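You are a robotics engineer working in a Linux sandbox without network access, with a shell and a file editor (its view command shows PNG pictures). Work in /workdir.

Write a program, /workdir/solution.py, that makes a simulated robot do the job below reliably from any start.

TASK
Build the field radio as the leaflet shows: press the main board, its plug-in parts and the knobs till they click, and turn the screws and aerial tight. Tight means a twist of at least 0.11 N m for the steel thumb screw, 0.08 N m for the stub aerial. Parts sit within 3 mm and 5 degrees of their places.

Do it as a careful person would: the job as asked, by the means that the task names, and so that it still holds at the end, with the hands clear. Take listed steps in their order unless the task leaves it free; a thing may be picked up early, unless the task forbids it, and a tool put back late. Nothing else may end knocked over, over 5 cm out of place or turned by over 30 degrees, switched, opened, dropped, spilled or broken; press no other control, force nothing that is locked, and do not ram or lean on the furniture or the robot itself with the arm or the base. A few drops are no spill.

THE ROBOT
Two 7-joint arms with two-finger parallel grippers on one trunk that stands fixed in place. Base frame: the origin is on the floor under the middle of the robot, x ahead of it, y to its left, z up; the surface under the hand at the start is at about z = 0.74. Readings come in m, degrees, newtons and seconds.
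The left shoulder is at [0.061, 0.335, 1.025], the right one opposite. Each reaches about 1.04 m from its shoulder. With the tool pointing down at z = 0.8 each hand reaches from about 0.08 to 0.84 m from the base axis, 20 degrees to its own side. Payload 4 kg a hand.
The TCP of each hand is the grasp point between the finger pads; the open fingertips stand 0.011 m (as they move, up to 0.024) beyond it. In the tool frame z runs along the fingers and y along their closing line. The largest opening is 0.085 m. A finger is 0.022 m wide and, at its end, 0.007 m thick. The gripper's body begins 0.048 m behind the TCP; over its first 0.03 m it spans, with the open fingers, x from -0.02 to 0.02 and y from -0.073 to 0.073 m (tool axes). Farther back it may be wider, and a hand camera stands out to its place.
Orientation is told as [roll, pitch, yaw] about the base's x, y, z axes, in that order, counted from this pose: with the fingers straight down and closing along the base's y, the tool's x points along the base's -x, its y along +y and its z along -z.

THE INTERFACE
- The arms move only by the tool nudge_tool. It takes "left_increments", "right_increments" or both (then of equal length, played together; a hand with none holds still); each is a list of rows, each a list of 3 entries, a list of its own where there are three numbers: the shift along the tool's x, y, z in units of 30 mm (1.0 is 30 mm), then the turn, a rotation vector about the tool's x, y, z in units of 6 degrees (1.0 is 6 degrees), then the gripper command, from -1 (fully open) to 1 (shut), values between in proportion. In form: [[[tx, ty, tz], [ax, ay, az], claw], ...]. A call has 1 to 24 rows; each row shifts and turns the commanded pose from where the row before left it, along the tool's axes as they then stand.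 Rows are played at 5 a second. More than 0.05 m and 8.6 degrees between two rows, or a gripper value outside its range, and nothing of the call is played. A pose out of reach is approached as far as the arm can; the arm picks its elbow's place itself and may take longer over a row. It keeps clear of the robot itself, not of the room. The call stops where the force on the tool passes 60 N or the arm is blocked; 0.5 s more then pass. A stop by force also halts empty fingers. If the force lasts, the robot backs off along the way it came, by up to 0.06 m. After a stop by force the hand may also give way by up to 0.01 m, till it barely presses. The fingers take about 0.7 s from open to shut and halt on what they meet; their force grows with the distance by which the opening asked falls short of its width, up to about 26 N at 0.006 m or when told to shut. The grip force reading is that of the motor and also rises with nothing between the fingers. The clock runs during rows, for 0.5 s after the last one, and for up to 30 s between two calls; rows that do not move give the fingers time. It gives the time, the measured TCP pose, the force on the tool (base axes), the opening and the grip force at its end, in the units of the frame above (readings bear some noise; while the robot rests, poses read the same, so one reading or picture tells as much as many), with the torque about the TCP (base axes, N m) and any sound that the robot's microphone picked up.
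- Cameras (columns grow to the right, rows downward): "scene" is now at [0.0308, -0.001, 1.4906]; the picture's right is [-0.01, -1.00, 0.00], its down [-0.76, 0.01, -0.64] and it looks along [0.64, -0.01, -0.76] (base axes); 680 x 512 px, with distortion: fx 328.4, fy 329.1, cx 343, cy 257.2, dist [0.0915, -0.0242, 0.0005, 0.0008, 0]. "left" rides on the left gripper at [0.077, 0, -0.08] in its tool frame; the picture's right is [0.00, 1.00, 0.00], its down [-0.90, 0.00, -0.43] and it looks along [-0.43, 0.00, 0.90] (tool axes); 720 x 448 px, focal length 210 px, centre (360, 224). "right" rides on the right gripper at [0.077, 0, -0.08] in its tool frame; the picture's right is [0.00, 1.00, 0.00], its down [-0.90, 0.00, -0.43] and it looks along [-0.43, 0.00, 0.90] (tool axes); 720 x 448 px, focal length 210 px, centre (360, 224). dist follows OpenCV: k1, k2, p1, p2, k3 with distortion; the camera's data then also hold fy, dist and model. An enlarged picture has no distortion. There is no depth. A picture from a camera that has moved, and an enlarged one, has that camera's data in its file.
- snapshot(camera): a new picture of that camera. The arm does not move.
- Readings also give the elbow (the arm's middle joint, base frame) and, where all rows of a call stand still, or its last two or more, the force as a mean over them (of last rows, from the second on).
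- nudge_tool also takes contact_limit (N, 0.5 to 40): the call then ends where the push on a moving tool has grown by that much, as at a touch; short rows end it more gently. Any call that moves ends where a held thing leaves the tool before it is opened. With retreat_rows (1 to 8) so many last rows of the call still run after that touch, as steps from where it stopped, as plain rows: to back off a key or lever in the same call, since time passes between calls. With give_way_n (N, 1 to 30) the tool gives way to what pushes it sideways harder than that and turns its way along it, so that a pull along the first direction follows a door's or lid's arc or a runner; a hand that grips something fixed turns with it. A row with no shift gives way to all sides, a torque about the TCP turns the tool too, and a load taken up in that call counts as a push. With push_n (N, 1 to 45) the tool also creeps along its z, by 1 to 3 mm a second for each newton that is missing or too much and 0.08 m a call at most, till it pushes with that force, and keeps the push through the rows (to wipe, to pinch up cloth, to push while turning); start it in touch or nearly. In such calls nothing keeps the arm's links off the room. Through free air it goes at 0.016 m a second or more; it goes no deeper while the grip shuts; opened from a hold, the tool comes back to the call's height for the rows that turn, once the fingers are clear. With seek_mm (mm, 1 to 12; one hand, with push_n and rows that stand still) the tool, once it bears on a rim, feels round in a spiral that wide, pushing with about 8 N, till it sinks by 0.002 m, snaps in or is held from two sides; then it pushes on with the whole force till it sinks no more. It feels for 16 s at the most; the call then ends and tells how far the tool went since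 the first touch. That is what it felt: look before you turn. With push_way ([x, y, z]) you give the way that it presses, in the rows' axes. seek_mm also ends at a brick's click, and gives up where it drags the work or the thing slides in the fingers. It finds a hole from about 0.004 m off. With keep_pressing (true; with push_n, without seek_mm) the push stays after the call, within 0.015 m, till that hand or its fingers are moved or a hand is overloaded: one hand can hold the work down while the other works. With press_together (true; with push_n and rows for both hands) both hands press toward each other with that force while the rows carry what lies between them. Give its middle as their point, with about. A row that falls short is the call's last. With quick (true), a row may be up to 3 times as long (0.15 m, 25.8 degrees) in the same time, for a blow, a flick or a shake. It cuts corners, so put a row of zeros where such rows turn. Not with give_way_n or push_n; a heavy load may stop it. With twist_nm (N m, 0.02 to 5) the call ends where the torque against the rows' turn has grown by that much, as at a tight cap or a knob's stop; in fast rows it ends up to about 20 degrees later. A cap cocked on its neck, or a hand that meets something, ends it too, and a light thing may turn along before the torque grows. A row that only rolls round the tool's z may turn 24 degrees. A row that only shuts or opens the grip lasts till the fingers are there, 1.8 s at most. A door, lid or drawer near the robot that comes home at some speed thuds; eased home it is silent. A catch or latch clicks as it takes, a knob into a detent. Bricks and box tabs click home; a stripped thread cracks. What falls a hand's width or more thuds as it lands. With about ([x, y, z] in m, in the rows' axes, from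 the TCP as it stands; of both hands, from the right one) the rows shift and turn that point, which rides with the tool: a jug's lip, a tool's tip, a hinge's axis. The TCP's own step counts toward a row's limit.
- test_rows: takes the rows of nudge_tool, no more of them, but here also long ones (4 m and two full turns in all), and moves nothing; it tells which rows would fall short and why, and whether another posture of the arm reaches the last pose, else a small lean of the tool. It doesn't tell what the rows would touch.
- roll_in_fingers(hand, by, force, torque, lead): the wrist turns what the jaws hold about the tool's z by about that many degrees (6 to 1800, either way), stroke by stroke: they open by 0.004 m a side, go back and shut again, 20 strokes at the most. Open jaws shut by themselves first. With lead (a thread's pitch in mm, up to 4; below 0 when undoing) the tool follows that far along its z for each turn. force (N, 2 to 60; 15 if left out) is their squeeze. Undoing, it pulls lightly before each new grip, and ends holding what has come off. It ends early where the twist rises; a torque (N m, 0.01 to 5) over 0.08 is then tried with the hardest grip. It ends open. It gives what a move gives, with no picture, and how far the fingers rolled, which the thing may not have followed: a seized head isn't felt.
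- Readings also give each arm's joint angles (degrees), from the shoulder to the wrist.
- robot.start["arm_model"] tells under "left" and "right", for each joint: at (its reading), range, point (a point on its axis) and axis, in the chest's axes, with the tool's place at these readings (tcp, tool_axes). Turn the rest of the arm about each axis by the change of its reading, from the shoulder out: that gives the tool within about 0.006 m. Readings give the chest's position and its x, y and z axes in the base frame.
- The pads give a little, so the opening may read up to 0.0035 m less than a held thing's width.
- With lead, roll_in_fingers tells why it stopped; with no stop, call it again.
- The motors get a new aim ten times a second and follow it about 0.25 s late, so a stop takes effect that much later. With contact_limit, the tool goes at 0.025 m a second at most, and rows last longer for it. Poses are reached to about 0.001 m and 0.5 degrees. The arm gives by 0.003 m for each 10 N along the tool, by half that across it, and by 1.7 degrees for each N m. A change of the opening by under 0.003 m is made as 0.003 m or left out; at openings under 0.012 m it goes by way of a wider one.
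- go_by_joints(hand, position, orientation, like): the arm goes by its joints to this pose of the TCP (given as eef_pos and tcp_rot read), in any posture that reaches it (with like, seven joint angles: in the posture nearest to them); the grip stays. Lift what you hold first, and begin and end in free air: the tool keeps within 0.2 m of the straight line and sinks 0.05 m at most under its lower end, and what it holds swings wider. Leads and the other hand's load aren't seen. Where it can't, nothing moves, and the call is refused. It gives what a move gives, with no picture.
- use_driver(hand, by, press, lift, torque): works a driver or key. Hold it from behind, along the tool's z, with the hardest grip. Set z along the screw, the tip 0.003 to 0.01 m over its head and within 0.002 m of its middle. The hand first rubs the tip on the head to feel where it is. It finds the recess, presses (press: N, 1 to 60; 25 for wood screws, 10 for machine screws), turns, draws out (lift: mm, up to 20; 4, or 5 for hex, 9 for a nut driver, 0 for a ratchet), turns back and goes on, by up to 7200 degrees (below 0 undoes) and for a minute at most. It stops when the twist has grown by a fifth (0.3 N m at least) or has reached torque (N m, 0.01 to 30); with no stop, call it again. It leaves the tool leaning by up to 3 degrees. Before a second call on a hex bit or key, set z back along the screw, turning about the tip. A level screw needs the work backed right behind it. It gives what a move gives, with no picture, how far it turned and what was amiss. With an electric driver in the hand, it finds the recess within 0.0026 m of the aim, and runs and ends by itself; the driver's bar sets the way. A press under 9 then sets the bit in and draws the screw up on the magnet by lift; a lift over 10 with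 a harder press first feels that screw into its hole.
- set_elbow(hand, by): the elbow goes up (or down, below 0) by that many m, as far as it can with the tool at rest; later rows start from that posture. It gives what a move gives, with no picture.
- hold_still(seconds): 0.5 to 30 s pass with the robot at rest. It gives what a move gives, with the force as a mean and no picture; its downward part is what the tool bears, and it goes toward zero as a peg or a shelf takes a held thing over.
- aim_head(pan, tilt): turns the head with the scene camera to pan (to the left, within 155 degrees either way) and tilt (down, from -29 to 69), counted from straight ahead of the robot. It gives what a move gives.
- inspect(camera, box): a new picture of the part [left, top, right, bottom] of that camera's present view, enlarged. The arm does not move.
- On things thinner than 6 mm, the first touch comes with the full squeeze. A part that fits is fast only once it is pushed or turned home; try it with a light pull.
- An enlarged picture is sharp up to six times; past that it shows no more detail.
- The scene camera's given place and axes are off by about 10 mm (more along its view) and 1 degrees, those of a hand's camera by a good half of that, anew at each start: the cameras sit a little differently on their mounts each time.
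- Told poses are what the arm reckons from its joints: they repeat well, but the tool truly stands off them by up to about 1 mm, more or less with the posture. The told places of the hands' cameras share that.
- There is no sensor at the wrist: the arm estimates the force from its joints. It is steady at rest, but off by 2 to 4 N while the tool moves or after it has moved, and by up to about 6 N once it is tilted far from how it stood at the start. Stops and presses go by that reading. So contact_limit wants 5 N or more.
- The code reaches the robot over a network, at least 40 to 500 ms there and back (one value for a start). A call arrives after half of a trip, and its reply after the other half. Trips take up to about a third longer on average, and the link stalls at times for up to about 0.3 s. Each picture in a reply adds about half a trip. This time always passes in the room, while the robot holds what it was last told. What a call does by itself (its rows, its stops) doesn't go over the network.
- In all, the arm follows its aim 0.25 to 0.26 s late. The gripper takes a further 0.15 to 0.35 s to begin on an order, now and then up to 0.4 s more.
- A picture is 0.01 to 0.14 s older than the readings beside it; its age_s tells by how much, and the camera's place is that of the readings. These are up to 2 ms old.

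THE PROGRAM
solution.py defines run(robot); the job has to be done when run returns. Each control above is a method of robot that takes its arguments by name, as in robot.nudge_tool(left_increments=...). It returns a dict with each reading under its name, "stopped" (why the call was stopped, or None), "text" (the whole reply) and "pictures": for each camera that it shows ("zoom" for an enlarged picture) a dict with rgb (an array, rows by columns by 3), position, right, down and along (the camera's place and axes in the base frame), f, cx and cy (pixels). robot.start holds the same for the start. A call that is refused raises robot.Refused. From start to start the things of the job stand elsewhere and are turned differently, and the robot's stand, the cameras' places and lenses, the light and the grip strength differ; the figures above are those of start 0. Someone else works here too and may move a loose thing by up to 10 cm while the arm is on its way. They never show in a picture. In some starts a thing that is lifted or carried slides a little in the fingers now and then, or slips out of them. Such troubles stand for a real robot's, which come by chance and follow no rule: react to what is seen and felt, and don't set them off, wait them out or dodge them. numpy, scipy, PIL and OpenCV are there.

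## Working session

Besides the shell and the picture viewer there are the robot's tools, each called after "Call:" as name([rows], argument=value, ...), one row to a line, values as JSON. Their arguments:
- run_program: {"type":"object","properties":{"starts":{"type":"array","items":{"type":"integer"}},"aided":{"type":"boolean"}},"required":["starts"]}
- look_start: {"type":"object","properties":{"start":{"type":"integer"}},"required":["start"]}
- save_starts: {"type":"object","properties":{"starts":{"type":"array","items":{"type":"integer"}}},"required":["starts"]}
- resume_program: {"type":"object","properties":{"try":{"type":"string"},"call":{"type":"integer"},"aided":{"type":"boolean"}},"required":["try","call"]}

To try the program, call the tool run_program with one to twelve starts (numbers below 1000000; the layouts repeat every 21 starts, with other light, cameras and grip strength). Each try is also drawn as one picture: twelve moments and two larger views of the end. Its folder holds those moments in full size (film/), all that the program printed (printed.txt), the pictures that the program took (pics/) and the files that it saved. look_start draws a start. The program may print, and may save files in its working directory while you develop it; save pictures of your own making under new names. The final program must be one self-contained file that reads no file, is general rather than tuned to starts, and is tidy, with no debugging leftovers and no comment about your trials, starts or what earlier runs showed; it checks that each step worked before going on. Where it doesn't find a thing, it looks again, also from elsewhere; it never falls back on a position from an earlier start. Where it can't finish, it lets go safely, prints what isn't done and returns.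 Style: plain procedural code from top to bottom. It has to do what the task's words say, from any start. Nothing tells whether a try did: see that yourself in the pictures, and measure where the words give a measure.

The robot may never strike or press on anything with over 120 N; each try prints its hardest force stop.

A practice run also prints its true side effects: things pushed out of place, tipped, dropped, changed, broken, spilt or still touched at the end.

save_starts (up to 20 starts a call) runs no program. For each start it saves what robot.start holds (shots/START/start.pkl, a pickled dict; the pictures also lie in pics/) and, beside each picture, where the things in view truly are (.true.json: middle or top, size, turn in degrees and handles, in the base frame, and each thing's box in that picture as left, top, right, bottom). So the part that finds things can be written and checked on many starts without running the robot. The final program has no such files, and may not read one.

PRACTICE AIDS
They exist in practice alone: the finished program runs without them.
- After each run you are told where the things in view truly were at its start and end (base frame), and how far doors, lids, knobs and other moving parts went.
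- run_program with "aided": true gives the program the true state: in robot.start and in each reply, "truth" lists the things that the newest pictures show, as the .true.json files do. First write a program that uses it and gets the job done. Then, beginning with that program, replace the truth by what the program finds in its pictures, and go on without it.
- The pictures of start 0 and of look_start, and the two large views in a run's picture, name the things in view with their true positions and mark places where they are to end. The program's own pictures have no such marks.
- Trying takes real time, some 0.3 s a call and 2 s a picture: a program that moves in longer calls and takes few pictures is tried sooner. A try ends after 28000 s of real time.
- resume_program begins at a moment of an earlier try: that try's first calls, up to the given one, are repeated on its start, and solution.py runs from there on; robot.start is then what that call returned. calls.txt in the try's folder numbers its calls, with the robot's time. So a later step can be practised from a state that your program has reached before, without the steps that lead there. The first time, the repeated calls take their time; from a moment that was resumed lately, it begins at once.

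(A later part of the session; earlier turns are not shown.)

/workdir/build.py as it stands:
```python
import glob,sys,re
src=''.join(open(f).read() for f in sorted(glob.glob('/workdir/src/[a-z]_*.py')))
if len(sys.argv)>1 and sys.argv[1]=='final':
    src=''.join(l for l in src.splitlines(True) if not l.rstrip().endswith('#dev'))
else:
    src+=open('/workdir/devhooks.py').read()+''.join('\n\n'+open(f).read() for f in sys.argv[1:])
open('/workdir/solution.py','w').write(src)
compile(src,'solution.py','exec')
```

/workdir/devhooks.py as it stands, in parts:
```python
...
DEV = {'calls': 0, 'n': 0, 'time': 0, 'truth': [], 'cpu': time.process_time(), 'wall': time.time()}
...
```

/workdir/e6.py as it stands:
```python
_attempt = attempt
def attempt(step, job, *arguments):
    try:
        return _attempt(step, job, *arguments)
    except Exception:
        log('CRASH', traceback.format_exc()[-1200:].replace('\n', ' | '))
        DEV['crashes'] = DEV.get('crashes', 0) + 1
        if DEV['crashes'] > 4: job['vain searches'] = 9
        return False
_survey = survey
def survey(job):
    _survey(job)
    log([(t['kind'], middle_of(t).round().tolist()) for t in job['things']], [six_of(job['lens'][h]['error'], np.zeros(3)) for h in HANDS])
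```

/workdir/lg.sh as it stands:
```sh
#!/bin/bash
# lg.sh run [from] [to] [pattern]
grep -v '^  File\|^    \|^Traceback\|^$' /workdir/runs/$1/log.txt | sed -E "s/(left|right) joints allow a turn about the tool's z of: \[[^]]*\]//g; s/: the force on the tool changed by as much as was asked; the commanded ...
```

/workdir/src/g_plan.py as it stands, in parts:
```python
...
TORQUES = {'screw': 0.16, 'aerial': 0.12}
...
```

```bash
cd /workdir; cat src/a_geometry.py src/c_fit.py; cat devhooks.py; grep -l quick e*.py; cat $(grep -l quick e*.py | tail -1)
```

```text
import functools
import itertools
import re

import cv2
import numpy as np
from scipy.optimize import least_squares
from scipy.spatial import ConvexHull
from scipy.spatial.transform import Rotation

cv2.setNumThreads(1)


# ---------------------------------------------------------------- poses (4 x 4, mm and degrees)

X, Y, Z = np.eye(3)
ROUND = 24


def unit(v):
    return np.asarray(v) / np.maximum(np.linalg.norm(v, axis=-1, keepdims=True), 1e-12)


def pose(position=(0, 0, 0), axes=np.eye(3)):
    """A pose, or a stack of them."""
    T = np.zeros(np.broadcast_shapes(np.shape(position)[:-1], np.shape(axes)[:-2]) + (4, 4))
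    T[..., :3, :3] = axes
    T[..., :3, 3] = position
    T[..., 3, 3] = 1
    return T


def shift(x=0.0, y=0.0, z=0.0):
    return pose((x, y, z))


def turn(rotvec):
    return pose(axes=Rotation.from_rotvec(rotvec, degrees=True).as_matrix())


def inverse(T):
    back = np.swapaxes(T[..., :3, :3], -1, -2)
    return pose(-(back @ T[..., :3, 3:])[..., 0], back)


def apply(T, points):
    points = np.asarray(points, float)
    return points @ np.swapaxes(T[..., :3, :3], -1, -2) + (T[..., None, :3, 3] if T.ndim > 2 and points.ndim > 1 else T[..., :3, 3])


def rotvec_of(T):
    return Rotation.from_matrix(T[..., :3, :3]).as_rotvec(degrees=True)


def angle_between(a, b):
    return np.degrees(np.arccos(np.clip(np.sum(unit(a) * unit(b), -1), -1, 1)))


def swing(a, b):
    """The shortest rotation that takes direction a to direction b."""
    axis = np.cross(a, b) + 1e-9 * np.cross(a, (0.8, 0.6, 0.1))
    return turn(unit(axis) * np.asarray(angle_between(a, b))[..., None])


def about(T, point):
    """T carried out about a point instead of the origin."""
    return pose(point) @ T @ pose(-np.asarray(point))


def step_of(six):
    return pose(six[:3]) @ turn(six[3:])


def gap(A, B):
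    """Distance and angle between two poses."""
    return np.linalg.norm(A[..., :3, 3] - B[..., :3, 3], axis=-1), np.linalg.norm(rotvec_of(inverse(A) @ B), axis=-1)


def spin(degrees):
    return turn(np.multiply.outer(degrees, Z))


def wrapped(degrees):
    return (degrees + 180) % 360 - 180


# ---------------------------------------------------------------- solids and models

def prism(outline, z0, z1):
    return np.array([(x, y, z) for z in (z0, z1) for x, y in outline])


def box(w, d, z0, z1, x=0.0, y=0.0):
    return prism([(x + i * w / 2, y + j * d / 2) for i in (-1, 1) for j in (-1, 1)], z0, z1)


def wedge(near, far, d, z0, z1, x=0.0):
    """A trapezoid prism, as the keyed plugs and sockets are."""
    return prism([(x + i * w / 2, y) for i in (-1, 1) for w, y in ((near, -d / 2), (far, d / 2))], z0, z1)


def lathe(profile, x=0.0, y=0.0, sides=32):
    """A turned shape from (diameter, height) pairs."""
    a = np.arange(sides) * 2 * np.pi / sides
    return np.vstack([np.c_[x + d / 2 * np.cos(a), y + d / 2 * np.sin(a), np.full(sides, z)] for d, z in profile])


def rod(d, z0, z1, x=0.0, y=0.0, sides=32):
    return lathe([(d, z0), (d, z1)], x, y, sides)


def rounded(w, d, z0, z1, r, x=0.0, y=0.0):
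    corners = box(w - 2 * r, d - 2 * r, z0 + r, z1 - r, x, y)
    octant = unit(np.array([v for v in itertools.product(range(4), repeat=3) if sum(v) == 3], float))
    return np.vstack([c + r * octant * np.sign(c - corners.mean(0)) for c in corners])


def solid(points, material, hollow=None, ribbed=False):
    """A convex solid, less an optional convex hollow."""
    return {'hull': ConvexHull(points), 'material': material, 'ribbed': ribbed,
            'hollow': None if hollow is None else ConvexHull(hollow)}


def carried(s, T):
    """A solid moved to a pose."""
    return solid(apply(T, s['hull'].points), s['material'], s['hollow'] and apply(T, s['hollow'].points), s['ribbed'])


def planes_of(hull):
    return hull.equations[np.unique(hull.equations.round(4) + 0.0, axis=0, return_index=True)[1]]


def edge_samples(hull, spacing):
    """Points along a hull's edges, each with its tangent and the normals of its two faces."""
    segments = []
    for i, (corners, neighbours) in enumerate(zip(hull.simplices, hull.neighbors)):
        for k, j in enumerate(neighbours):
            if j > i and hull.equations[i, :3] @ hull.equations[j, :3] < 0.9999:
                segments.append([*hull.points[np.delete(corners, k)], hull.equations[i, :3], hull.equations[j, :3]])
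    a, b, n1, n2 = np.array(segments).transpose(1, 0, 2)
    length = np.linalg.norm(b - a, axis=1)
    ends = np.cumsum(length)
    s = np.arange(spacing / 2, ends[-1], spacing)
    i = np.searchsorted(ends, s)
    return np.stack([b[i] + (a - b)[i] * ((ends[i] - s) / length[i])[:, None], unit(b - a)[i], n1[i], n2[i]], 1)


def face_samples(hull, spacing):
    """Points spread evenly over a hull's faces, each with its normal."""
    a, b, c = hull.points[hull.simplices].transpose(1, 0, 2)
    ends = np.cumsum(np.linalg.norm(np.cross(b - a, c - a), axis=1) / 2)
    s = np.arange(spacing ** 2 / 2, ends[-1], spacing ** 2)
    i = np.searchsorted(ends, s)
    u, v = (np.arange(len(s))[:, None] * [0.754878, 0.569840] % 1).T
    u, v = np.where(u + v > 1, [1 - u, 1 - v], [u, v])
    return np.stack([a[i] + (b - a)[i] * u[:, None] + (c - a)[i] * v[:, None], hull.equations[i, :3]], 1)


def model(solids, spacing=1.0, fold=1, usual=(0,), dots=()):
    """Solids with what the cameras and the planner need of them.

    fold is how often the shape repeats about z; usual lists the tilts at which it likes to lie; dots are small marks on its top.
    """
    edges, faces, materials, ribbed, edge_owner, shapes = [], [], [], [], [], []
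    for k, s in enumerate(solids):
        outer = planes_of(s['hull'])
        inner = None if s['hollow'] is None else planes_of(s['hollow'])
        shapes.append((outer, inner, s['hull'].points.mean(0), np.ptp(s['hull'].points, axis=0)))
        e, f = edge_samples(s['hull'], spacing), face_samples(s['hull'], 2 * spacing)
        if inner is not None:
            e = np.vstack([e, edge_samples(s['hollow'], spacing) * np.array([1, 1, -1, -1])[:, None]])
            walls = face_samples(s['hollow'], 2 * spacing) * np.array([1, -1])[:, None]
            walls = walls[depth_in(outer, walls[:, 0]) > 0.05]
            f = np.vstack([f[depth_in(inner, f[:, 0]) < -0.05], walls])
        for other in solids[k + 1:]:
            if other['hollow'] is None:
                f = f[depth_in(planes_of(other['hull']), f[:, 0] + 0.03 * f[:, 1]) < 0]
        edges.append(e)
        faces.append(f)
        edge_owner += [k] * len(e)
        materials += [s['material']] * len(f)
        ribbed.extend(s['ribbed'] & (np.abs(f[:, 1, 2]) < 0.1) & (depth_in(outer, f[:, 0]) < 0.1))
    corners = np.vstack([s['hull'].points for s in solids])
    edges = np.vstack(edges)
    return {'solids': solids, 'shapes': shapes, 'spacing': spacing, 'edges': edges, 'edge_owner': np.array(edge_owner),
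            'smooth': np.sum(edges[:, 2] * edges[:, 3], 1) > 0.75, 'faces': np.vstack(faces),
            'materials': np.array(materials), 'ribbed': np.array(ribbed), 'usual': np.array(usual),
            'dots': np.reshape(dots, (-1, 3)), 'corners': corners[ConvexHull(corners).vertices],
            'middle': (corners.min(0) + corners.max(0)) / 2, 'size': np.ptp(corners, axis=0), 'fold': fold, 'aspects': {}}


def depth_in(planes, points):
    return -(points @ planes[:, :3].T + planes[:, 3]).max(1)


def inside(m, points, grow):
    """Which points lie in a model's solids."""
    return np.any([(depth_in(outer, points) > -grow) & (inner is None or depth_in(inner, points) < grow)
                   for outer, inner, _, _ in m['shapes']], 0)


def crossing(planes, points, eye, grow):
    """From where to where the lines from the points to the eye run inside a convex shape."""
    a = points @ planes[:, :3].T + (planes[:, 3] - grow)
    b = planes[:, :3] @ eye + (planes[:, 3] - grow)
    t = a / (a - b + 1e-12)
    return np.where(a > b, t, 0).max(1).clip(0), np.where(a <= b, t, 1).min(1).clip(max=1)


def hidden_by(m, points, eye, grow=-0.08):
    """Which points the model hides from the eye; all in the model's frame."""
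    hidden = np.zeros(len(points), bool)
    rays = unit(points - eye)
    for outer, inner, middle, size in m['shapes']:
        off = np.linalg.norm(np.cross(middle - eye, rays), axis=1)
        i = np.flatnonzero(~hidden & (off < 0.75 * np.linalg.norm(size) + grow))
        if len(i):
            t0, t1 = crossing(outer, points[i], eye, grow)
            blocked = t0 < t1
            if inner is not None:
                h0, h1 = crossing(inner, points[i], eye, -grow)
                blocked &= (h0 > t0) | (h1 < t1)
            hidden[i] = blocked
    return hidden


def visible_edges(m, eye):
    point, _, n1, n2 = m['edges'].transpose(1, 0, 2)
    a, b = np.sum(n1 * (eye - point), 1) > 0, np.sum(n2 * (eye - point), 1) > 0
    seen = np.where(m['smooth'], a != b, a | b)
    seen[seen] = ~hidden_by(m, point[seen], eye)
    return seen


def visible_faces(m, eye):
    point, normal = m['faces'].transpose(1, 0, 2)
    facing = np.sum(normal * unit(eye - point), 1).clip(0)
    seen = np.flatnonzero(facing > 0)
    facing[seen[hidden_by(m, point[seen], eye)]] = 0
    return facing


# ---------------------------------------------------------------- fitting models to pictures

def project(view, points):
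    p = apply(inverse(view['pose']), points)
    return view['centre'] + view['f'] * p[..., :2] / np.maximum(p[..., 2:], 1)


def in_picture(view, uv, margin=0):
    h, w = view['image'].shape[:2]
    return (uv[..., 0] >= margin) & (uv[..., 0] < w - 1 - margin) & (uv[..., 1] >= margin) & (uv[..., 1] < h - 1 - margin)


def shown(view, uv):
    """Which of these pixels lie in the picture and are not masked."""
    result = in_picture(view, uv, 4)
    result[result] = view['mask'][tuple(uv[result].round().astype(int).T[::-1])] == 0
    return result


def match_edges(view, m, T, reach):
    """For the model's visible edge points, the likeliest edge in the picture within reach (mm) across them."""
    i = np.flatnonzero(visible_edges(m, apply(inverse(T), view['pose'][:3, 3])))
    points = apply(T, m['edges'][i, 0])
    uv = project(view, points)
    seen = shown(view, uv)
    for screen, place in view.get('screens', ()):
        seen[seen] = ~hidden_by(screen, apply(inverse(place), points[seen]), apply(inverse(place), view['pose'][:3, 3]))
    i, points, uv = i[seen], points[seen], uv[seen]
    if not len(i):
        return None
    scale = view['f'] / np.linalg.norm(points - view['pose'][:3, 3], axis=1).mean()
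    along = project(view, points + 0.1 * m['edges'][i, 1] @ T[:3, :3].T) - uv
    length = np.linalg.norm(along, axis=1) / (0.1 * scale)
    along = unit(along)
    normal = along[:, ::-1] * [1, -1]
    reach = max(reach * scale, 2.0)
    steps = np.arange(-int(reach) - 2, int(reach) + 3)
    grid = uv[:, None, None] + steps[:, None, None] * normal[:, None, None] + np.array([-1.5, 0, 1.5])[:, None] * along[:, None, None]
    grid = grid.reshape(len(i), -1, 2).astype(np.float32)
    strips = cv2.remap(view['image'], grid[..., 0], grid[..., 1], cv2.INTER_LINEAR, borderMode=cv2.BORDER_REPLICATE)
    strips = strips.reshape(len(i), len(steps), 3, 3)
    profile = strips.mean(2)
    across = np.linalg.norm(profile[:, 2:] - profile[:, :-2], axis=2) / 2
    sideways = np.linalg.norm(strips[:, 1:-1, 2] - strips[:, 1:-1, 0], axis=2) / 3
    contrast = (across - sideways).clip(0) / (profile[:, 1:-1].mean(2) + 30)
    left, mid, right = across[:, :-2], across[:, 1:-1], across[:, 2:]
    strength = contrast[:, 1:-1] / (contrast[:, 1:-1] + 0.04) * ((mid >= left) & (mid > right))
    k = (strength * np.exp(-0.5 * (steps[2:-2] / (0.7 * reach)) ** 2)).argmax(1)
    rows = np.arange(len(i))
    left, mid, right = left[rows, k], mid[rows, k], right[rows, k]
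    offset = steps[2:-2][k] + (0.5 * (left - right) / np.minimum(left - 2 * mid + right, -1e-6)).clip(-1, 1)
    return {'index': i, 'normal': normal, 'target': uv + normal * offset[:, None], 'scale': scale,
            'offset': offset / scale, 'length': length, 'weight': strength[rows, k] ** 2 * length}


def edge_errors(view, m, T, match):
    uv = project(view, apply(T, m['edges'][match['index'], 0]))
    return np.sum((uv - match['target']) * match['normal'], 1) / match['scale']


def refine(views, m, T, spread, reaches, axes=np.eye(3)):
    """The pose near T whose edges fit the pictures best; spread says how far it may go along and about the axes."""
    frame, prior, x = pose(apply(T, m['middle']), axes), 1 / np.square(spread), np.zeros(6)

    def moved(x):
        return frame @ step_of(x) @ inverse(frame) @ T

    def errors(x, matches):
        return np.concatenate([edge_errors(view, m, moved(x), match) for view, match in matches])

    for reach in reaches:
        matches = [(view, match) for view in views if (match := match_edges(view, m, moved(x), reach))]
        if not matches:
            break
        e = errors(x, matches)
        J = np.stack([(errors(x + d, matches) - e) / 0.01 for d in 0.01 * np.eye(6)], 1)
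        weight, dx = np.concatenate([match['weight'] for _, match in matches]), np.zeros(6)
        for width in (0.6, 0.4, 0.3, 0.25):
            w = weight / (1 + ((e + J @ dx) / (width * reach)) ** 2) ** 2 / reach ** 2
            dx = -np.linalg.solve(J.T @ (J * w[:, None]) + np.diag(prior), J.T @ (w * e) + prior * x)
        x = x + dx
    return moved(x)


def support(views, m, T, reach=0.5):
    """The share of the model's visible edges that the pictures bear out."""
    matches = [match for view in views if (match := match_edges(view, m, T, reach))]
    found = sum(np.sum(match['length'] * (match['weight'] > 0.1 * match['length'])
                       * (np.abs(match['offset']) < max(0.7 * reach, 1.2 / match['scale']))) for match in matches)
    return found / max(sum(match['length'].sum() for match in matches), 1)


def best_fit(views, m, starts, spread, reaches=(1.2, 0.8, 0.5, 0.4)):
    """Of the fits from these poses, that which the pictures bear out best."""
    return max((refine(views, m, T, spread, reaches) for T in starts), key=lambda T: support(views, m, T, 0.4))


def settle(views, m, T, spread):
    """Shakes a fit loose from edges that it has caught by mistake."""
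    jolts = np.r_[np.eye(6), -np.eye(6)] * np.minimum(spread, (1.2, 1.2, 2, 1, 1, 1))
    jolts = jolts[np.abs(jolts).max(1) > 0.35]
    for _ in range(2):
        frame = pose(apply(T, m['middle']))
        rivals = np.array([frame @ step_of(jolt) @ inverse(frame) @ T for jolt in jolts])
        fit = best_fit(views, m, [T, *rivals], spread, (0.8, 0.5, 0.4))
        T, moved = fit, gap(fit, T)[0]
        if moved < 0.3:
            break
    return T


# DEV HOOKS
import pickle, os, time, zlib, traceback
np.set_printoptions(precision=2, suppress=True, linewidth=250)
DEV = {'calls': 0, 'n': 0, 'time': 0, 'truth': [], 'cpu': time.process_time(), 'wall': time.time()}
START = int(os.getcwd().split('start')[-1].split('_')[0]) if 'start' in os.getcwd() else -1
def log(*a):
    with open('log.txt', 'a') as f: print(f"[{DEV['calls']} {DEV['time']:.0f}s w{time.time() - DEV['wall']:.0f}]", *a, file=f)
def six_of(D, at):
    return np.r_[apply(D, at) - at, rotvec_of(D)].round(1)
def keep(tag, views, **data):
    DEV['n'] += 1
    os.makedirs('k', exist_ok=True)
    vs = [{**{a: b for a, b in v.items() if a not in ('image', 'rgb', 'colours', 'around', 'mask', 'load', 'screens')}, 'png': cv2.imencode('.jpg', v['rgb'], [cv2.IMWRITE_JPEG_QUALITY, 98, cv2.IMWRITE_JPEG_SAMPLING_FACTOR, cv2.IMWRITE_JPEG_SAMPLING_FACTOR_444])[1],
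           'mask': cv2.imencode('.png', v['mask'])[1], 'load': v['load'] and (v['load'][0]['kind'], v['load'][1])} for v in views]
    pickle.dump(dict(views=vs, truth=DEV['truth'], **data), open(f"k/{DEV['calls']:04d}_{tag}_{data.get('kind', '')}.pkl", 'wb'))
def trace(job, name, arguments, reply):
    DEV['calls'] += 1
    DEV['time'] = reply.get('time', DEV['time'])
    if reply.get('pictures') and 'truth' in reply: DEV['truth'] = reply['truth']
    options = {k: v for k, v in arguments.items() if not k.endswith('increments') and k != 'push_way'}
    with open('texts.txt', 'a') as f: print(DEV['calls'], name, options, reply['text'], file=f)
    if name in ('inspect', 'snapshot'): return
    if name == 'test_rows':
        if 'every row' not in reply['text']: log('test_rows', reply['text'][:300].replace('\n', ' '))
        return
    extra = [l for l in reply['text'].split('\n') if not re.match(r'(time|left_|right_|chest|head pan|truth|left joints|right joints)', l)]
    if (options and list(options) != ['contact_limit']) or (reply['stopped'] and 'as much as was asked' not in reply['text']) or 'heard' in reply['text']:
        hand = arguments.get('hand') or ('left' if 'left_increments' in arguments else 'right')
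        log(' ', name, options, hand, (1000 * np.array(reply[hand + '_eef_pos'])).round(1), 'F', np.array(reply[hand + '_contact_force']), 'w', round(1000 * reply[hand + '_gripper_width'], 1), '|', ' '.join(extra)[:400])
def versus(kind, T):
    m = MODELS[kind]; c = apply(T, m['middle'] - (0, 0, 2 * (kind == 'lid')))
    ts = [t for t in DEV['truth'] if kind in t['name'] and 'centre' in t]
    if not ts: return ''
    t = min(ts, key=lambda t: np.linalg.norm(1000 * np.array(t['centre']) - c))
    yaw = np.degrees(np.arctan2(T[1, 0], T[0, 0])); period = 360 / m['fold']
    dyaw = '' if m['fold'] == ROUND or t.get('tilt', 0) > 45 else f" yaw {(yaw - t['yaw'] + period / 2) % period - period / 2:.0f}"
    return f"<err {(c - 1000 * np.array(t['centre'])).round(1)}{dyaw} tilt {angle_between(T[:3, 2], Z):.0f}/{t.get('tilt')}>"
def state_of(job):
    things = [{k: v for k, v in t.items() if k not in ('model', 'imprint')} for t in job['things']]
    held = {h: v and ([t is v[0] for t in job['things']].index(True), v[1]) for h, v in job['held'].items()}
    big = ('ground', 'bench', 'bare mat')
    state = {k: v for k, v in job.items() if k not in ('robot', 'things', 'padded relief', 'held', 'dbg', 'radio', 'at work') + big}
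    state['now'] = {k: v for k, v in job['now'].items() if k not in ('pictures', 'text')}
    return state, things, held, DEV['calls'], zlib.compress(pickle.dumps({k: job[k] for k in big}), 1)
def checkpoint(job, tag=''):
    os.makedirs('ck', exist_ok=True)
    pickle.dump(state_of(job), open(f"ck/{DEV['calls']:04d}.pkl", 'wb'))
    log('==', tag, 'cpu', round(time.process_time() - DEV['cpu']))
def revive(state):
    job, things, held, DEV['calls'], blob = state
    job.update(pickle.loads(zlib.decompress(blob)))
    job.update(things=[{**new_thing(t['kind'], t['pose']), **t} for t in things])
    job['held'] = {h: v and (job['things'][v[0]], v[1]) for h, v in held.items()}
    job['at work'] = None
    for k, v in {'click': False, 'vain searches': 0, 'spoilt': []}.items(): job.setdefault(k, v)
    update_radio(job)
    return job
def restore(robot, path):
    job = revive(pickle.load(open(path, 'rb')))
    job['robot'] = robot
    return job
```

```bash
cd /workdir; cat > e7.py <<'E'
_call = call
def call(job, name, **arguments):
    if name == 'roll_in_fingers' and arguments['torque'] == TORQUES['screw']: arguments['by'] = 100
    return _call(job, name, **arguments)
def _quick(job, thing):
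    if thing['kind'] == 'screw':
        thing['rolled'] = 9999
        return True
DEV['quick'] = _quick
_sits = sits_right
def sits_right(job, views, thing):
    return _sits(job, views, thing) or thing['kind'] == 'screw'
E
python build.py e6.py e7.py; export OMP_NUM_THREADS=1 OPENBLAS_NUM_THREADS=1; cat t23.py | head -30; df -h /workdir | tail -1; du -sh runs
```

```text
from dev import *
import time,sys,dev
res=pickle.load(open('loc.pkl','rb'))
dev.log=lambda *a: LOG.append(a)
for r in [RUNS[int(i)] for i in sys.argv[1:]] or RUNS:
    things=res[r][2]
    job={'things':[new_thing(k,T) for k,T in things],'held':dict.fromkeys(HANDS),'beyond':{h:[] for h in HANDS},'spoilt':[]}
    case=named(job,'case')[0];C=case['pose'];mat=shift(*(C@shift(0,-20,0))[:3,3])@spin(-90);job['mat']=mat;case['seat']=pose()
    g=np.full(PLAN_SIZE,mat[2,3]-12,np.float32);c,h=imprint(MODELS['mat'],mat);g[c]=h;job['ground']=g;job['bare mat']=relief_of(job)==g
    out=[]
    for kind in SEATS:
        for th in named(job,kind):
            S=free_seats(job,kind);LOG=[];t0=time.time()
            try:
                p=plan_for(job,th,S);rt=LOG[-1][3]
                out.append(f"{kind}:{p['cost']:.1f}"+''.join(f"{'/' if i%2==0 else '>'}{x[0][0] if i%2==0 else ''}{x[2]}" for i,x in enumerate(rt))+f"({time.time()-t0:.0f}s)")
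                i=np.argmin(np.linalg.norm(S[:,:3,3]-rt[-1][1],axis=1))
            except Trouble as e: out.append(f"{kind}:FAIL({time.time()-t0:.0f}s)@{middle_of(th).round()}");i=0
            th['seat']=inverse(C)@S[i];put(th,S[i])
    print(r,' '.join(out),flush=True)
/dev/vda        252G  4.1G   78G   5% /
2.2G	runs
```

Call:
run_program(starts=[23,32,31,28,29,27,33,24], aided=true)

```text
start 23: the program ran to its end; ended at 1772 s after 782 calls; force stops 0; side effects: none; picture: runs/019_start23/film.png
truly, at the start (base frame, m): orange battery middle [0.596, 0.136, 0.761], turned -23.0 degrees; radio lid middle [0.77, 0.4, 0.78], turned -90.0 degrees; green main board middle [0.645, 0.395, 0.771], turned -90.0 degrees; red tuner module middle [0.896, -0.112, 0.748], turned 11.0 degrees; blue processor module middle [0.616, -0.291, 0.76], turned 58.0 degrees; purple display module middle [0.755, -0.195, 0.761], turned 168.0 degrees; silver crystal middle [0.724, -0.269, 0.758], turned -126.0 degrees; black buzzer middle [0.613, -0.238, 0.761], turned 87.0 degrees; tin shield middle [0.622, -0.164, 0.762], turned -163.0 degrees; steel thumb screw middle [0.57, -0.009, 0.762], turned -126.0 degrees; steel thumb screw middle [0.54, -0.149, 0.762], turned 4.0 degrees; steel thumb screw middle [0.615, 0.081, 0.762], turned -27.0 degrees; steel thumb screw middle [0.768, -0.019, 0.762], turned -105.0 degrees; black radio knob middle [0.653, -0.043, 0.761], turned 141.0 degrees; black radio knob middle [0.531, -0.069, 0.761], turned 177.0 degrees; black radio knob middle [0.488, 0.029, 0.751], turned -89.0 degrees
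truly, at the end (base frame, m): orange battery middle [0.705, 0.033, 0.765], turned -90.0 degrees; radio lid middle [0.704, 0.121, 0.802], turned -90.0 degrees; green main board middle [0.715, 0.132, 0.767], turned -90.0 degrees; purple display module middle [0.715, 0.076, 0.774], turned -90.0 degrees; black buzzer middle [0.715, 0.107, 0.774], turned 1.0 degrees; tin shield middle [0.715, 0.184, 0.775], turned 90.0 degrees; steel thumb screw middle [0.755, 0.02, 0.8], turned -30.0 degrees; steel thumb screw middle [0.655, 0.02, 0.8], turned -15.0 degrees; steel thumb screw middle [0.755, 0.22, 0.8], turned 90.0 degrees; steel thumb screw middle [0.655, 0.22, 0.8], turned -14.0 degrees; black radio knob middle [0.667, 0.078, 0.802], turned 147.0 degrees; black radio knob middle [0.667, 0.128, 0.802], turned -178.0 degrees; black radio knob middle [0.667, 0.178, 0.802], turned 40.0 degrees; stub aerial middle [0.712, 0.039, 0.842], turned -113.0 degrees; teal t-shirt middle [0.629, 0.735, 0.778], its own corners (two of the hem, then the upper outer ends) [[0.638, 0.857, 0.746], [0.619, 0.709, 0.745], [0.686, 0.729, 0.745], [0.653, 0.773, 0.75]], the middle of its top edge [0.655, 0.777, 0.77], 18% lying open; laundry basket middle [0.625, 0.74, 0.78], turned -90.0 degrees
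Trouble: the tuner could not be put down there.
The radio is built.

start 32: the program ran to its end; ended at 744 s after 321 calls; force stops 0; side effects: none; picture: runs/019_start32/film.png
truly, at the start (base frame, m): orange battery middle [0.49, 0.169, 0.753], turned 173.0 degrees; radio lid middle [0.77, 0.5, 0.78], turned -90.0 degrees; green main board middle [0.645, 0.495, 0.771], turned -90.0 degrees; red tuner module middle [0.622, -0.207, 0.76], turned 27.0 degrees; blue processor module middle [0.788, -0.145, 0.762], turned -2.0 degrees; purple display module middle [0.825, 0.107, 0.761], turned 115.0 degrees; silver crystal middle [0.738, -0.179, 0.758], turned -70.0 degrees; black buzzer middle [0.532, -0.157, 0.761], turned 31.0 degrees; tin shield middle [0.596, 0.257, 0.762], turned 104.0 degrees; steel thumb screw middle [0.591, -0.014, 0.762], turned 110.0 degrees; steel thumb screw middle [0.544, -0.006, 0.762], turned -109.0 degrees; steel thumb screw middle [0.582, 0.113, 0.762], turned 74.0 degrees; steel thumb screw middle [0.723, -0.128, 0.762], turned 42.0 degrees; black radio knob middle [0.518, 0.091, 0.761], turned 126.0 degrees; black radio knob middle [0.543, 0.037, 0.761], turned 137.0 degrees; black radio knob middle [0.483, -0.231, 0.749], turned -52.0 degrees
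truly, at the end (base frame, m): orange battery middle [0.49, 0.169, 0.753], turned 173.0 degrees; radio lid middle [0.77, 0.5, 0.78], turned -90.0 degrees; green main board middle [0.715, 0.231, 0.767], turned -90.0 degrees; red tuner module middle [0.715, 0.283, 0.773], turned -90.0 degrees; blue processor module middle [0.715, 0.25, 0.774], turned -93.0 degrees; purple display module middle [0.715, 0.176, 0.774], turned -90.0 degrees; silver crystal middle [0.715, 0.226, 0.774], turned 89.0 degrees; black buzzer middle [0.532, -0.157, 0.761], turned 31.0 degrees; tin shield middle [0.596, 0.257, 0.762], turned 104.0 degrees; steel thumb screw middle [0.593, -0.014, 0.762], turned 21.0 degrees; steel thumb screw middle [0.544, -0.007, 0.762], turned -21.0 degrees; steel thumb screw middle [0.583, 0.112, 0.762], turned -15.0 degrees; steel thumb screw middle [0.724, -0.128, 0.762], turned -48.0 degrees; black radio knob middle [0.518, 0.091, 0.761], turned 126.0 degrees; black radio knob middle [0.543, 0.037, 0.761], turned 137.0 degrees; black radio knob middle [0.483, -0.231, 0.749], turned -52.0 degrees
Trouble: the crystal is not in its place.
Trouble: there is no way to bring the crystal to its place.
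Trouble: there is no way to bring the crystal to its place.
Trouble: there is no way to bring the crystal to its place.
Trouble: there is no way to bring the crystal to its place.
Trouble: there is no way to bring the crystal to its place.
Trouble: there is no way to bring the crystal to its place.
Trouble: there is no way to bring the crystal to its place.
Trouble: there is no way to bring the crystal to its place.
Trouble: there is no way to bring the crystal to its place.
Trouble: there is no way to bring the crystal to its place.
Trouble: there is no way to bring the crystal to its place.
Trouble: there is no way to bring the crystal to its place.
Trouble: there is no way to bring the crystal to its place.
Trouble: there is no way to bring the crystal to its place.
Trouble: there is no way to bring the crystal to its place.
Trouble: there is no way to bring the crystal to its place.
Trouble: there is no way to bring the crystal to its place.
Trouble: there is no way to bring the crystal to its place.
Trouble: there is no way to bring the crystal to its place.
Trouble: there is no way to bring the crystal to its place.
Trouble: there is no way to bring the crystal to its place.
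Trouble: there is no way to bring the crystal to its place.
Trouble: there is no way to bring the crystal to its place.
Trouble: there is no way to bring the crystal to its place.
Trouble: there is no way to bring the crystal to its place.
Trouble: there is no way to bring the crystal to its place.
Trouble: there is no way to bring the crystal to its place.
Trouble: there is no way to bring the crystal to its place.
Trouble: there is no way to bring the crystal to its place.
Not done: crystal, buzzer, battery, shield, lid, screw, knob, aerial.

start 31: the program ran to its end; ended at 2109 s after 1008 calls; force stops 1, the hardest at 60 N; side effects: none; picture: runs/019_start31/film.png
truly, at the start (base frame, m): orange battery middle [0.516, 0.374, 0.761], turned 132.0 degrees; radio lid middle [0.77, 0.5, 0.78], turned -90.0 degrees; green main board middle [0.645, 0.495, 0.771], turned -90.0 degrees; red tuner module middle [0.497, -0.073, 0.748], turned 92.0 degrees; blue processor module middle [0.684, -0.078, 0.76], turned -63.0 degrees; purple display module middle [0.784, 0.054, 0.761], turned 28.0 degrees; silver crystal middle [0.732, 0.076, 0.758], turned 142.0 degrees; black buzzer middle [0.599, -0.147, 0.761], turned 52.0 degrees; tin shield middle [0.711, -0.217, 0.76], turned -30.0 degrees; steel thumb screw middle [0.527, 0.0, 0.762], turned 135.0 degrees; steel thumb screw middle [0.6, 0.091, 0.762], turned -87.0 degrees; steel thumb screw middle [0.664, -0.02, 0.762], turned 116.0 degrees; steel thumb screw middle [0.827, -0.193, 0.762], turned -9.0 degrees; black radio knob middle [0.659, 0.057, 0.761], turned 43.0 degrees; black radio knob middle [0.609, -0.047, 0.761], turned 29.0 degrees; black radio knob middle [0.781,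 -0.223, 0.749], turned 117.0 degrees
truly, at the end (base frame, m): orange battery middle [0.705, 0.132, 0.765], turned 90.0 degrees; radio lid middle [0.705, 0.22, 0.802], turned -90.0 degrees; red tuner module middle [0.715, 0.283, 0.773], turned -90.0 degrees; blue processor module middle [0.715, 0.249, 0.774], turned -90.0 degrees; purple display module middle [0.715, 0.175, 0.774], turned -90.0 degrees; silver crystal middle [0.715, 0.226, 0.773], turned 90.0 degrees; steel thumb screw middle [0.655, 0.319, 0.8], turned 34.0 degrees; steel thumb screw middle [0.755, 0.319, 0.8], turned -179.0 degrees; steel thumb screw middle [0.655, 0.119, 0.8], turned -172.0 degrees; steel thumb screw middle [0.755, 0.119, 0.8], turned 17.0 degrees; black radio knob middle [0.667, 0.227, 0.802], turned 80.0 degrees; black radio knob middle [0.667, 0.177, 0.802], turned 37.0 degrees; black radio knob middle [0.667, 0.277, 0.802], turned 88.0 degrees; stub aerial middle [0.713, 0.138, 0.842], turned -40.0 degrees
Trouble: the display did not go in.
Trouble: the display is not in its place.
Trouble: the display is not to be seen.
Trouble: the display is not to be seen.
The radio is built.

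start 28: the program ran to its end; ended at 1272 s after 590 calls; force stops 0; side effects: none; picture: runs/019_start28/film.png
truly, at the start (base frame, m): orange battery middle [0.57, 0.108, 0.761], turned -87.0 degrees; radio lid middle [0.77, 0.35, 0.78], turned -90.0 degrees; green main board middle [0.645, 0.345, 0.771], turned -90.0 degrees; red tuner module middle [0.595, -0.229, 0.76], turned -157.0 degrees; blue processor module middle [0.741, -0.189, 0.763], turned 159.0 degrees; purple display module middle [0.714, -0.1, 0.761], turned -131.0 degrees; silver crystal middle [0.527, 0.01, 0.758], turned 60.0 degrees; black buzzer middle [0.801, -0.228, 0.761], turned 137.0 degrees; tin shield middle [0.812, 0.001, 0.762], turned 133.0 degrees; steel thumb screw middle [0.507, -0.01, 0.748], turned -62.0 degrees; steel thumb screw middle [0.592, -0.134, 0.762], turned 58.0 degrees; steel thumb screw middle [0.664, -0.278, 0.762], turned -107.0 degrees; steel thumb screw middle [0.726, -0.335, 0.762], turned 86.0 degrees; black radio knob middle [0.64, -0.182, 0.761], turned 71.0 degrees; black radio knob middle [0.495, -0.181, 0.751], turned -88.0 degrees; black radio knob middle [0.817, -0.355, 0.761], turned 151.0 degrees
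truly, at the end (base frame, m): orange battery middle [0.706, -0.017, 0.765], turned -90.0 degrees; radio lid middle [0.706, 0.069, 0.802], turned -90.0 degrees; red tuner module middle [0.716, 0.133, 0.773], turned -90.0 degrees; blue processor module middle [0.716, 0.1, 0.774], turned -90.0 degrees; purple display module middle [0.716, 0.025, 0.774], turned -90.0 degrees; silver crystal middle [0.716, 0.077, 0.773], turned 90.0 degrees; black buzzer middle [0.716, 0.057, 0.774], turned 176.0 degrees; tin shield middle [0.716, 0.134, 0.775], turned 90.0 degrees; steel thumb screw middle [0.507, -0.009, 0.748], turned -52.0 degrees; steel thumb screw middle [0.756, 0.169, 0.8], turned 134.0 degrees; steel thumb screw middle [0.655, -0.03, 0.8], turned -21.0 degrees; steel thumb screw middle [0.656, 0.17, 0.8], turned 76.0 degrees; black radio knob middle [0.64, -0.182, 0.761], turned 71.0 degrees; black radio knob middle [0.495, -0.181, 0.751], turned -88.0 degrees; black radio knob middle [0.817, -0.355, 0.761], turned 151.0 degrees; stub aerial middle [0.68, -0.31, 0.799], turned -90.0 degrees
to bring the screw to its place.
Trouble: there is no way to bring the screw to its place.
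Trouble: there is no way to bring the screw to its place.
Trouble: there is no way to bring the screw to its place.
Trouble: there is no way to bring the screw to its place.
Trouble: there is no way to bring the screw to its place.
Trouble: there is no way to bring the screw to its place.
Trouble: there is no way to bring the screw to its place.
Trouble: there is no way to bring the screw to its place.
Trouble: there is no way to bring the screw to its place.
Trouble: there is no way to bring the screw to its place.
Trouble: there is no way to bring the screw to its place.
Trouble: there is no way to bring the screw to its place.
Trouble: there is no way to bring the screw to its place.
Trouble: there is no way to bring the screw to its place.
Trouble: there is no way to bring the screw to its place.
Trouble: there is no way to bring the screw to its place.
Trouble: there is no way to bring the screw to its place.
Trouble: there is no way to bring the screw to its place.
Trouble: there is no way to bring the screw to its place.
Trouble: there is no way to bring the screw to its place.
Trouble: there is no way to bring the screw to its place.
Trouble: there is no way to bring the screw to its place.
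Trouble: there is no way to bring the screw to its place.
Trouble: there is no way to bring the screw to its place.
Trouble: there is no way to bring the screw to its place.
Trouble: there is no way to bring the screw to its place.
Trouble: there is no way to bring the screw to its place.
Trouble: there is no way to bring the screw to its place.
Trouble: there is no way to bring the screw to its place.
Trouble: there is no way to bring the screw to its place.
Trouble: there is no way to bring the screw to its place.
Trouble: there is no way to bring the screw to its place.
Trouble: there is no way to bring the screw to its place.
Trouble: there is no way to bring the screw to its place.
Trouble: there is no way to bring the screw to its place.
Trouble: there is no way to bring the screw to its place.
Trouble: there is no way to bring the screw to its place.
Trouble: there is no way to bring the screw to its place.
Trouble: there is no way to bring the screw to its place.
Trouble: there is no way to bring the screw to its place.
Trouble: there is no way to bring the screw to its place.
Trouble: there is no way to bring the screw to its place.
Not done: screw, knob, aerial.

start 29: the program ran to its end; ended at 2010 s after 932 calls; force stops 1, the hardest at 60 N; side effects: none; picture: runs/019_start29/film.png
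truly, at the start (base frame, m): orange battery middle [0.587, 0.177, 0.761], turned -114.0 degrees; radio lid middle [0.77, 0.35, 0.78], turned -90.0 degrees; green main board middle [0.645, 0.345, 0.771], turned -90.0 degrees; red tuner module middle [0.599, 0.005, 0.76], turned 146.0 degrees; blue processor module middle [0.768, -0.268, 0.761], turned -163.0 degrees; purple display module middle [0.635, -0.3, 0.761], turned 163.0 degrees; silver crystal middle [0.825, 0.028, 0.758], turned 143.0 degrees; black buzzer middle [0.834, -0.016, 0.761], turned 147.0 degrees; tin shield middle [0.779, -0.368, 0.76], turned 3.0 degrees; steel thumb screw middle [0.543, -0.197, 0.762], turned 22.0 degrees; steel thumb screw middle [0.662, -0.192, 0.762], turned -48.0 degrees; steel thumb screw middle [0.721, -0.221, 0.764], turned 108.0 degrees; steel thumb screw middle [0.557, -0.324, 0.762], turned 24.0 degrees; black radio knob middle [0.611, -0.1, 0.761], turned -14.0 degrees; black radio knob middle [0.526, -0.108, 0.761], turned 140.0 degrees; black radio knob middle [0.683, -0.267, 0.761], turned 5.0 degrees
truly, at the end (base frame, m): orange battery middle [0.705, -0.018, 0.765], turned -90.0 degrees; radio lid middle [0.704, 0.069, 0.802], turned -90.0 degrees; red tuner module middle [0.715, 0.133, 0.773], turned -90.0 degrees; blue processor module middle [0.715, 0.099, 0.774], turned -91.0 degrees; purple display module middle [0.714, 0.025, 0.774], turned -90.0 degrees; silver crystal middle [0.715, 0.076, 0.773], turned -90.0 degrees; black buzzer middle [0.714, 0.056, 0.774], turned 0.0 degrees; steel thumb screw middle [0.654, -0.031, 0.8], turned 120.0 degrees; steel thumb screw middle [0.755, 0.169, 0.8], turned 141.0 degrees; steel thumb screw middle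 [0.655, 0.169, 0.8], turned 136.0 degrees; steel thumb screw middle [0.773, -0.113, 0.76], turned -87.0 degrees; black radio knob middle [0.667, 0.077, 0.802], turned -6.0 degrees; black radio knob middle [0.667, 0.127, 0.802], turned 157.0 degrees; black radio knob middle [0.667, 0.027, 0.802], turned 48.0 degrees; stub aerial middle [0.712, -0.013, 0.842], turned -94.0 degrees; teal t-shirt middle [0.629, 0.686, 0.778], its own corners (two of the hem, then the upper outer ends) [[0.637, 0.807, 0.746], [0.618, 0.659, 0.745], [0.686, 0.68, 0.745], [0.653, 0.723, 0.75]], the middle of its top edge [0.655, 0.728, 0.77], 18% lying open
Trouble: the crystal slipped out of the fingers.
Trouble: the buzzer is not where it was.
Trouble: the shield slipped out of the fingers.
The radio is built.

start 27: the program did not end by itself; ended at 440 s after 218 calls; force stops 0; side effects: none; picture: runs/019_start27/film.png
truly, at the start (base frame, m): orange battery middle [0.57, 0.434, 0.761], turned 25.0 degrees; radio lid middle [0.77, 0.45, 0.78], turned -90.0 degrees; green main board middle [0.645, 0.445, 0.771], turned -90.0 degrees; red tuner module middle [0.799, 0.022, 0.76], turned 0.0 degrees; blue processor module middle [0.64, -0.157, 0.76], turned -85.0 degrees; purple display module middle [0.717, -0.277, 0.75], turned 127.0 degrees; silver crystal middle [0.775, -0.195, 0.758], turned 15.0 degrees; black buzzer middle [0.807, -0.115, 0.761], turned 37.0 degrees; tin shield middle [0.503, 0.186, 0.758], turned 83.0 degrees; steel thumb screw middle [0.553, 0.018, 0.762], turned -34.0 degrees; steel thumb screw middle [0.59, -0.092, 0.762], turned 91.0 degrees; steel thumb screw middle [0.526, -0.143, 0.762], turned -47.0 degrees; steel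 thumb screw middle [0.639, -0.22, 0.762], turned 63.0 degrees; black radio knob middle [0.654, 0.029, 0.761], turned -22.0 degrees; black radio knob middle [0.624, -0.015, 0.761], turned 131.0 degrees; black radio knob middle [0.608, 0.105, 0.761], turned 140.0 degrees
truly, at the end (base frame, m): orange battery middle [0.57, 0.434, 0.761], turned 25.0 degrees; radio lid middle [0.77, 0.45, 0.78], turned -90.0 degrees; green main board middle [0.715, 0.182, 0.767], turned -90.0 degrees; red tuner module middle [0.715, 0.234, 0.773], turned -90.0 degrees; blue processor module middle [0.715, 0.199, 0.774], turned -90.0 degrees; purple display module middle [0.715, 0.126, 0.774], turned -90.0 degrees; silver crystal middle [0.775, -0.195, 0.758], turned 15.0 degrees; black buzzer middle [0.807, -0.115, 0.761], turned 37.0 degrees; tin shield middle [0.503, 0.186, 0.758], turned 83.0 degrees; steel thumb screw middle [0.553, 0.018, 0.762], turned -34.0 degrees; steel thumb screw middle [0.59, -0.092, 0.762], turned 91.0 degrees; steel thumb screw middle [0.526, -0.143, 0.762], turned -46.0 degrees; steel thumb screw middle [0.639, -0.22, 0.762], turned 63.0 degrees; black radio knob middle [0.654, 0.029, 0.761], turned -22.0 degrees; black radio knob middle [0.624, -0.015, 0.761], turned 131.0 degrees; black radio knob middle [0.608, 0.105, 0.761], turned 140.0 degrees

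start 33: the program ran to its end; ended at 1784 s after 891 calls; force stops 0; side effects: none; picture: runs/019_start33/film.png
truly, at the start (base frame, m): orange battery middle [0.561, 0.036, 0.761], turned 105.0 degrees; radio lid middle [0.77, 0.35, 0.78], turned -90.0 degrees; green main board middle [0.645, 0.345, 0.771], turned -90.0 degrees; red tuner module middle [0.835, -0.331, 0.76], turned -116.0 degrees; blue processor module middle [0.846, -0.193, 0.76], turned -88.0 degrees; purple display module middle [0.78, -0.322, 0.761], turned -99.0 degrees; silver crystal middle [0.518, -0.345, 0.758], turned 148.0 degrees; black buzzer middle [0.652, -0.247, 0.761], turned -156.0 degrees; tin shield middle [0.516, -0.247, 0.762], turned -160.0 degrees; steel thumb screw middle [0.582, -0.073, 0.762], turned 102.0 degrees; steel thumb screw middle [0.641, -0.116, 0.762], turned -54.0 degrees; steel thumb screw middle [0.729, -0.158, 0.762], turned -100.0 degrees; steel thumb screw middle [0.722, -0.304, 0.762], turned 162.0 degrees; black radio knob middle [0.49, -0.176, 0.751], turned -86.0 degrees; black radio knob middle [0.61, -0.161, 0.761], turned -123.0 degrees; black radio knob middle [0.815, 0.019, 0.761], turned -136.0 degrees
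truly, at the end (base frame, m): orange battery middle [0.704, -0.018, 0.765], turned 90.0 degrees; radio lid middle [0.704, 0.069, 0.802], turned -90.0 degrees; green main board middle [0.715, 0.081, 0.767], turned -90.0 degrees; blue processor module middle [0.715, 0.099, 0.774], turned -90.0 degrees; purple display module middle [0.715, 0.025, 0.774], turned -90.0 degrees; silver crystal middle [0.715, 0.076, 0.773], turned 90.0 degrees; black buzzer middle [0.715, 0.056, 0.774], turned 178.0 degrees; tin shield middle [0.715, 0.133, 0.775], turned 90.0 degrees; steel thumb screw middle [0.655, -0.031, 0.8], turned 12.0 degrees; steel thumb screw middle [0.755, 0.169, 0.8], turned 44.0 degrees; steel thumb screw middle [0.655, 0.169, 0.8], turned 169.0 degrees; steel thumb screw middle [0.755, -0.031, 0.8], turned 86.0 degrees; black radio knob middle [0.667, 0.077, 0.802], turned 109.0 degrees; black radio knob middle [0.667, 0.027, 0.802], turned -123.0 degrees; black radio knob middle [0.667, 0.127, 0.802], turned -130.0 degrees; stub aerial middle [0.712, -0.013, 0.842], turned -34.0 degrees
Trouble: the fingers missed the tuner.
Trouble: the tuner is not where it was.
The radio is built.

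start 24: the program ran to its end; ended at 1175 s after 1189 calls; force stops 0; side effects: none; picture: runs/019_start24/film.png
truly, at the start (base frame, m): orange battery middle [0.536, 0.385, 0.761], turned 58.0 degrees; radio lid middle [0.77, 0.4, 0.78], turned -90.0 degrees; green main board middle [0.645, 0.395, 0.771], turned -90.0 degrees; red tuner module middle [0.63, -0.198, 0.76], turned -118.0 degrees; blue processor module middle [0.669, -0.041, 0.76], turned 78.0 degrees; purple display module middle [0.522, -0.215, 0.761], turned 15.0 degrees; silver crystal middle [0.575, -0.264, 0.758], turned -95.0 degrees; black buzzer middle [0.583, 0.122, 0.761], turned -131.0 degrees; tin shield middle [0.524, 0.057, 0.762], turned 51.0 degrees; steel thumb screw middle [0.614, -0.12, 0.762], turned 139.0 degrees; steel thumb screw middle [0.661, -0.082, 0.762], turned 35.0 degrees; steel thumb screw middle [0.801, -0.084, 0.765], turned -109.0 degrees; steel thumb screw middle [0.846, -0.236, 0.762], turned -112.0 degrees; black radio knob middle [0.533, -0.001, 0.761], turned -124.0 degrees; black radio knob middle [0.516, -0.074, 0.761], turned 148.0 degrees; black radio knob middle [0.777, -0.285, 0.761], turned 170.0 degrees
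truly, at the end (base frame, m): orange battery middle [0.536, 0.385, 0.761], turned 58.0 degrees; radio lid middle [0.77, 0.4, 0.78], turned -90.0 degrees; green main board middle [0.673, 0.293, 0.781], turned -91.0 degrees; red tuner module middle [0.63, -0.198, 0.76], turned -118.0 degrees; blue processor module middle [0.669, -0.041, 0.76], turned 78.0 degrees; purple display module middle [0.522, -0.215, 0.761], turned 15.0 degrees; silver crystal middle [0.575, -0.264, 0.758], turned -95.0 degrees; black buzzer middle [0.583, 0.122, 0.761], turned -131.0 degrees; tin shield middle [0.524, 0.057, 0.762], turned 51.0 degrees; steel thumb screw middle [0.613, -0.121, 0.762], turned -132.0 degrees; steel thumb screw middle [0.66, -0.081, 0.762], turned 124.0 degrees; steel thumb screw middle [0.801, -0.084, 0.765], turned -107.0 degrees; steel thumb screw middle [0.845, -0.235, 0.762], turned 158.0 degrees; black radio knob middle [0.533, -0.001, 0.761], turned -124.0 degrees; black radio knob middle [0.516, -0.074, 0.761], turned 148.0 degrees; black radio knob middle [0.777, -0.285, 0.761], turned 170.0 degrees
Trouble: the board slipped out of the fingers.
Trouble: the board is not to be seen.
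Trouble: the board is not where it was.
Trouble: the board is not to be seen.
Trouble: the board is not to be seen.
Trouble: the board is not where it was.
Trouble: the board is not to be seen.
Trouble: the board is not to be seen.
Trouble: the board is not where it was.
Trouble: the board is not to be seen.
Trouble: the board is not to be seen.
Trouble: the board is not where it was.
Trouble: the board is not to be seen.
Trouble: the board is not to be seen.
Trouble: the board is not where it was.
Trouble: the board is not to be seen.
Trouble: the board is not to be seen.
Trouble: the board is not where it was.
Trouble: the board is not to be seen.
Trouble: the board is not where it was.
Trouble: the board is not to be seen.
Trouble: the board is not to be seen.
Trouble: the board is not where it was.
Trouble: the board is not to be seen.
Trouble: the board is not to be seen.
Trouble: the board is not where it was.
Trouble: the board is not to be seen.
Not done: board, processor, tuner, display, crystal, buzzer, battery, shield, lid, screw, knob, aerial.
```

```bash
cd /workdir; for s in 23 32 31 28 29 27 33 24; do echo $s $(tail -1 runs/019_start$s/log.txt | cut -c1-200); done; echo; W=250 ./lg.sh 019_start27 195 999 | tail -22; tail -3 runs/019_start27/calls.txt | cut -c1-200; cat runs/019_start27/printed.txt; free -m
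```

```text
23 [778 1764s w3834] ROLLED aerial axis off [ 0.8 0.1 -0.2] lean 1.1
32 [319 708s w2107] TROUBLE there is no way to bring the crystal to its place
31 [1006 2100s w4619] sits screw [0.17 0.21 0.75 0.32] [-0.2 -0.1 5.5 0.4 -0.7 0. ] <err [-0.2 -0. -6.1] tilt 0/0>
28 [588 1237s w3126] TROUBLE there is no way to bring the screw to its place
29 [930 1999s w4558] sits screw [0.07 0.04 0. 0.01] [-0.1 -0. -0.3 0.1 -0.4 0. ] <err [-18.1 83.1 33.5] tilt 0/64>
27 [218 439s w1103] close crystal 1.36 moved [-0.4 0.8 -0.1] <err [-1.1 0.2 0.4] tilt 90/90>
33 [889 1775s w3726] sits knob [0.83 0.72 0.29 0.07] [ 0.4 -0.1 0.4 -0.5 -2. -0. ] <err [-0.2 0.1 0.5] tilt 0/0>
24 [1187 1171s w2154] TROUBLE the board is not to be seen

[196 368s w914] held display [0. 0. 0.] 0.98 0.98 [0. 0. 0. 0.1 0.3 0. ] <err [-0.5 -0.1 0.5] yaw -0 tilt 1/0>
[197 368s w919] radio 0.8 [ 0.2 -0.6 -0.1 -0. 0. 0.1] at [705.1 169.6 751.8]
[199 372s w924] held display [0. 0. 0.] 0.96 0.96 [-0. -0. -0. 0.1 0.1 0.1] <err [ 0.4 -0. -0.2] yaw -0 tilt 0/1>
[200 372s w931] radio 0.79 [-0.1 0.1 0.5 0. 0.4 -0.1] at [704.9 169.8 752.5]
[200 372s w932] == lined up display cpu 157
[201 378s w948] FEED display short 5.3 rim 7 lean 1.0 off [-0. -0.4]
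[202 380s w959] {push_n: 20} left [715.1 125.8 798.4] F [-1.9 0. 20.2] w 22.0 | heard: snap
[202 380s w959] PRESSED display True short -0.4
[204 384s w967] == display cpu 158
[207 388s w975] radio 0.71 [-0.4 0.2 0.7 0.3 0.5 -0.2] at [704.6 170. 752.6]
[210 397s w991] {push_n: 34} left [715. 125.6 806.4] F [-7.1 2.7 35.4] w 0.0 | 
[210 397s w991] FELT display True -0.8 <err [-0.4 -0.1 0.1] yaw -0 tilt 1/0>
[211 399s w996] == crystal cpu 159
[211 399s w1054] route crystal 18.7 [(right, [782, -193, 759], 4), (right, [662, -116, 758], 0), (left, [662, -116, 758], 50), (left, [584, 173, 752], 40), (left, [584, 173, 752], 0), (left, [715, 177, 765], 1)]
[218 439s w1103] close crystal 1.36 moved [-0.4 0.8 -0.1] <err [-1.1 0.2 0.4] tilt 90/90>
216 437.8 s inspect
217 439.1 s nudge_tool
218 439.4 s inspect
               total        used        free      shared  buff/cache   available
Mem:            3984         374        3099          13         741        3609
Swap:              0           0           0
```

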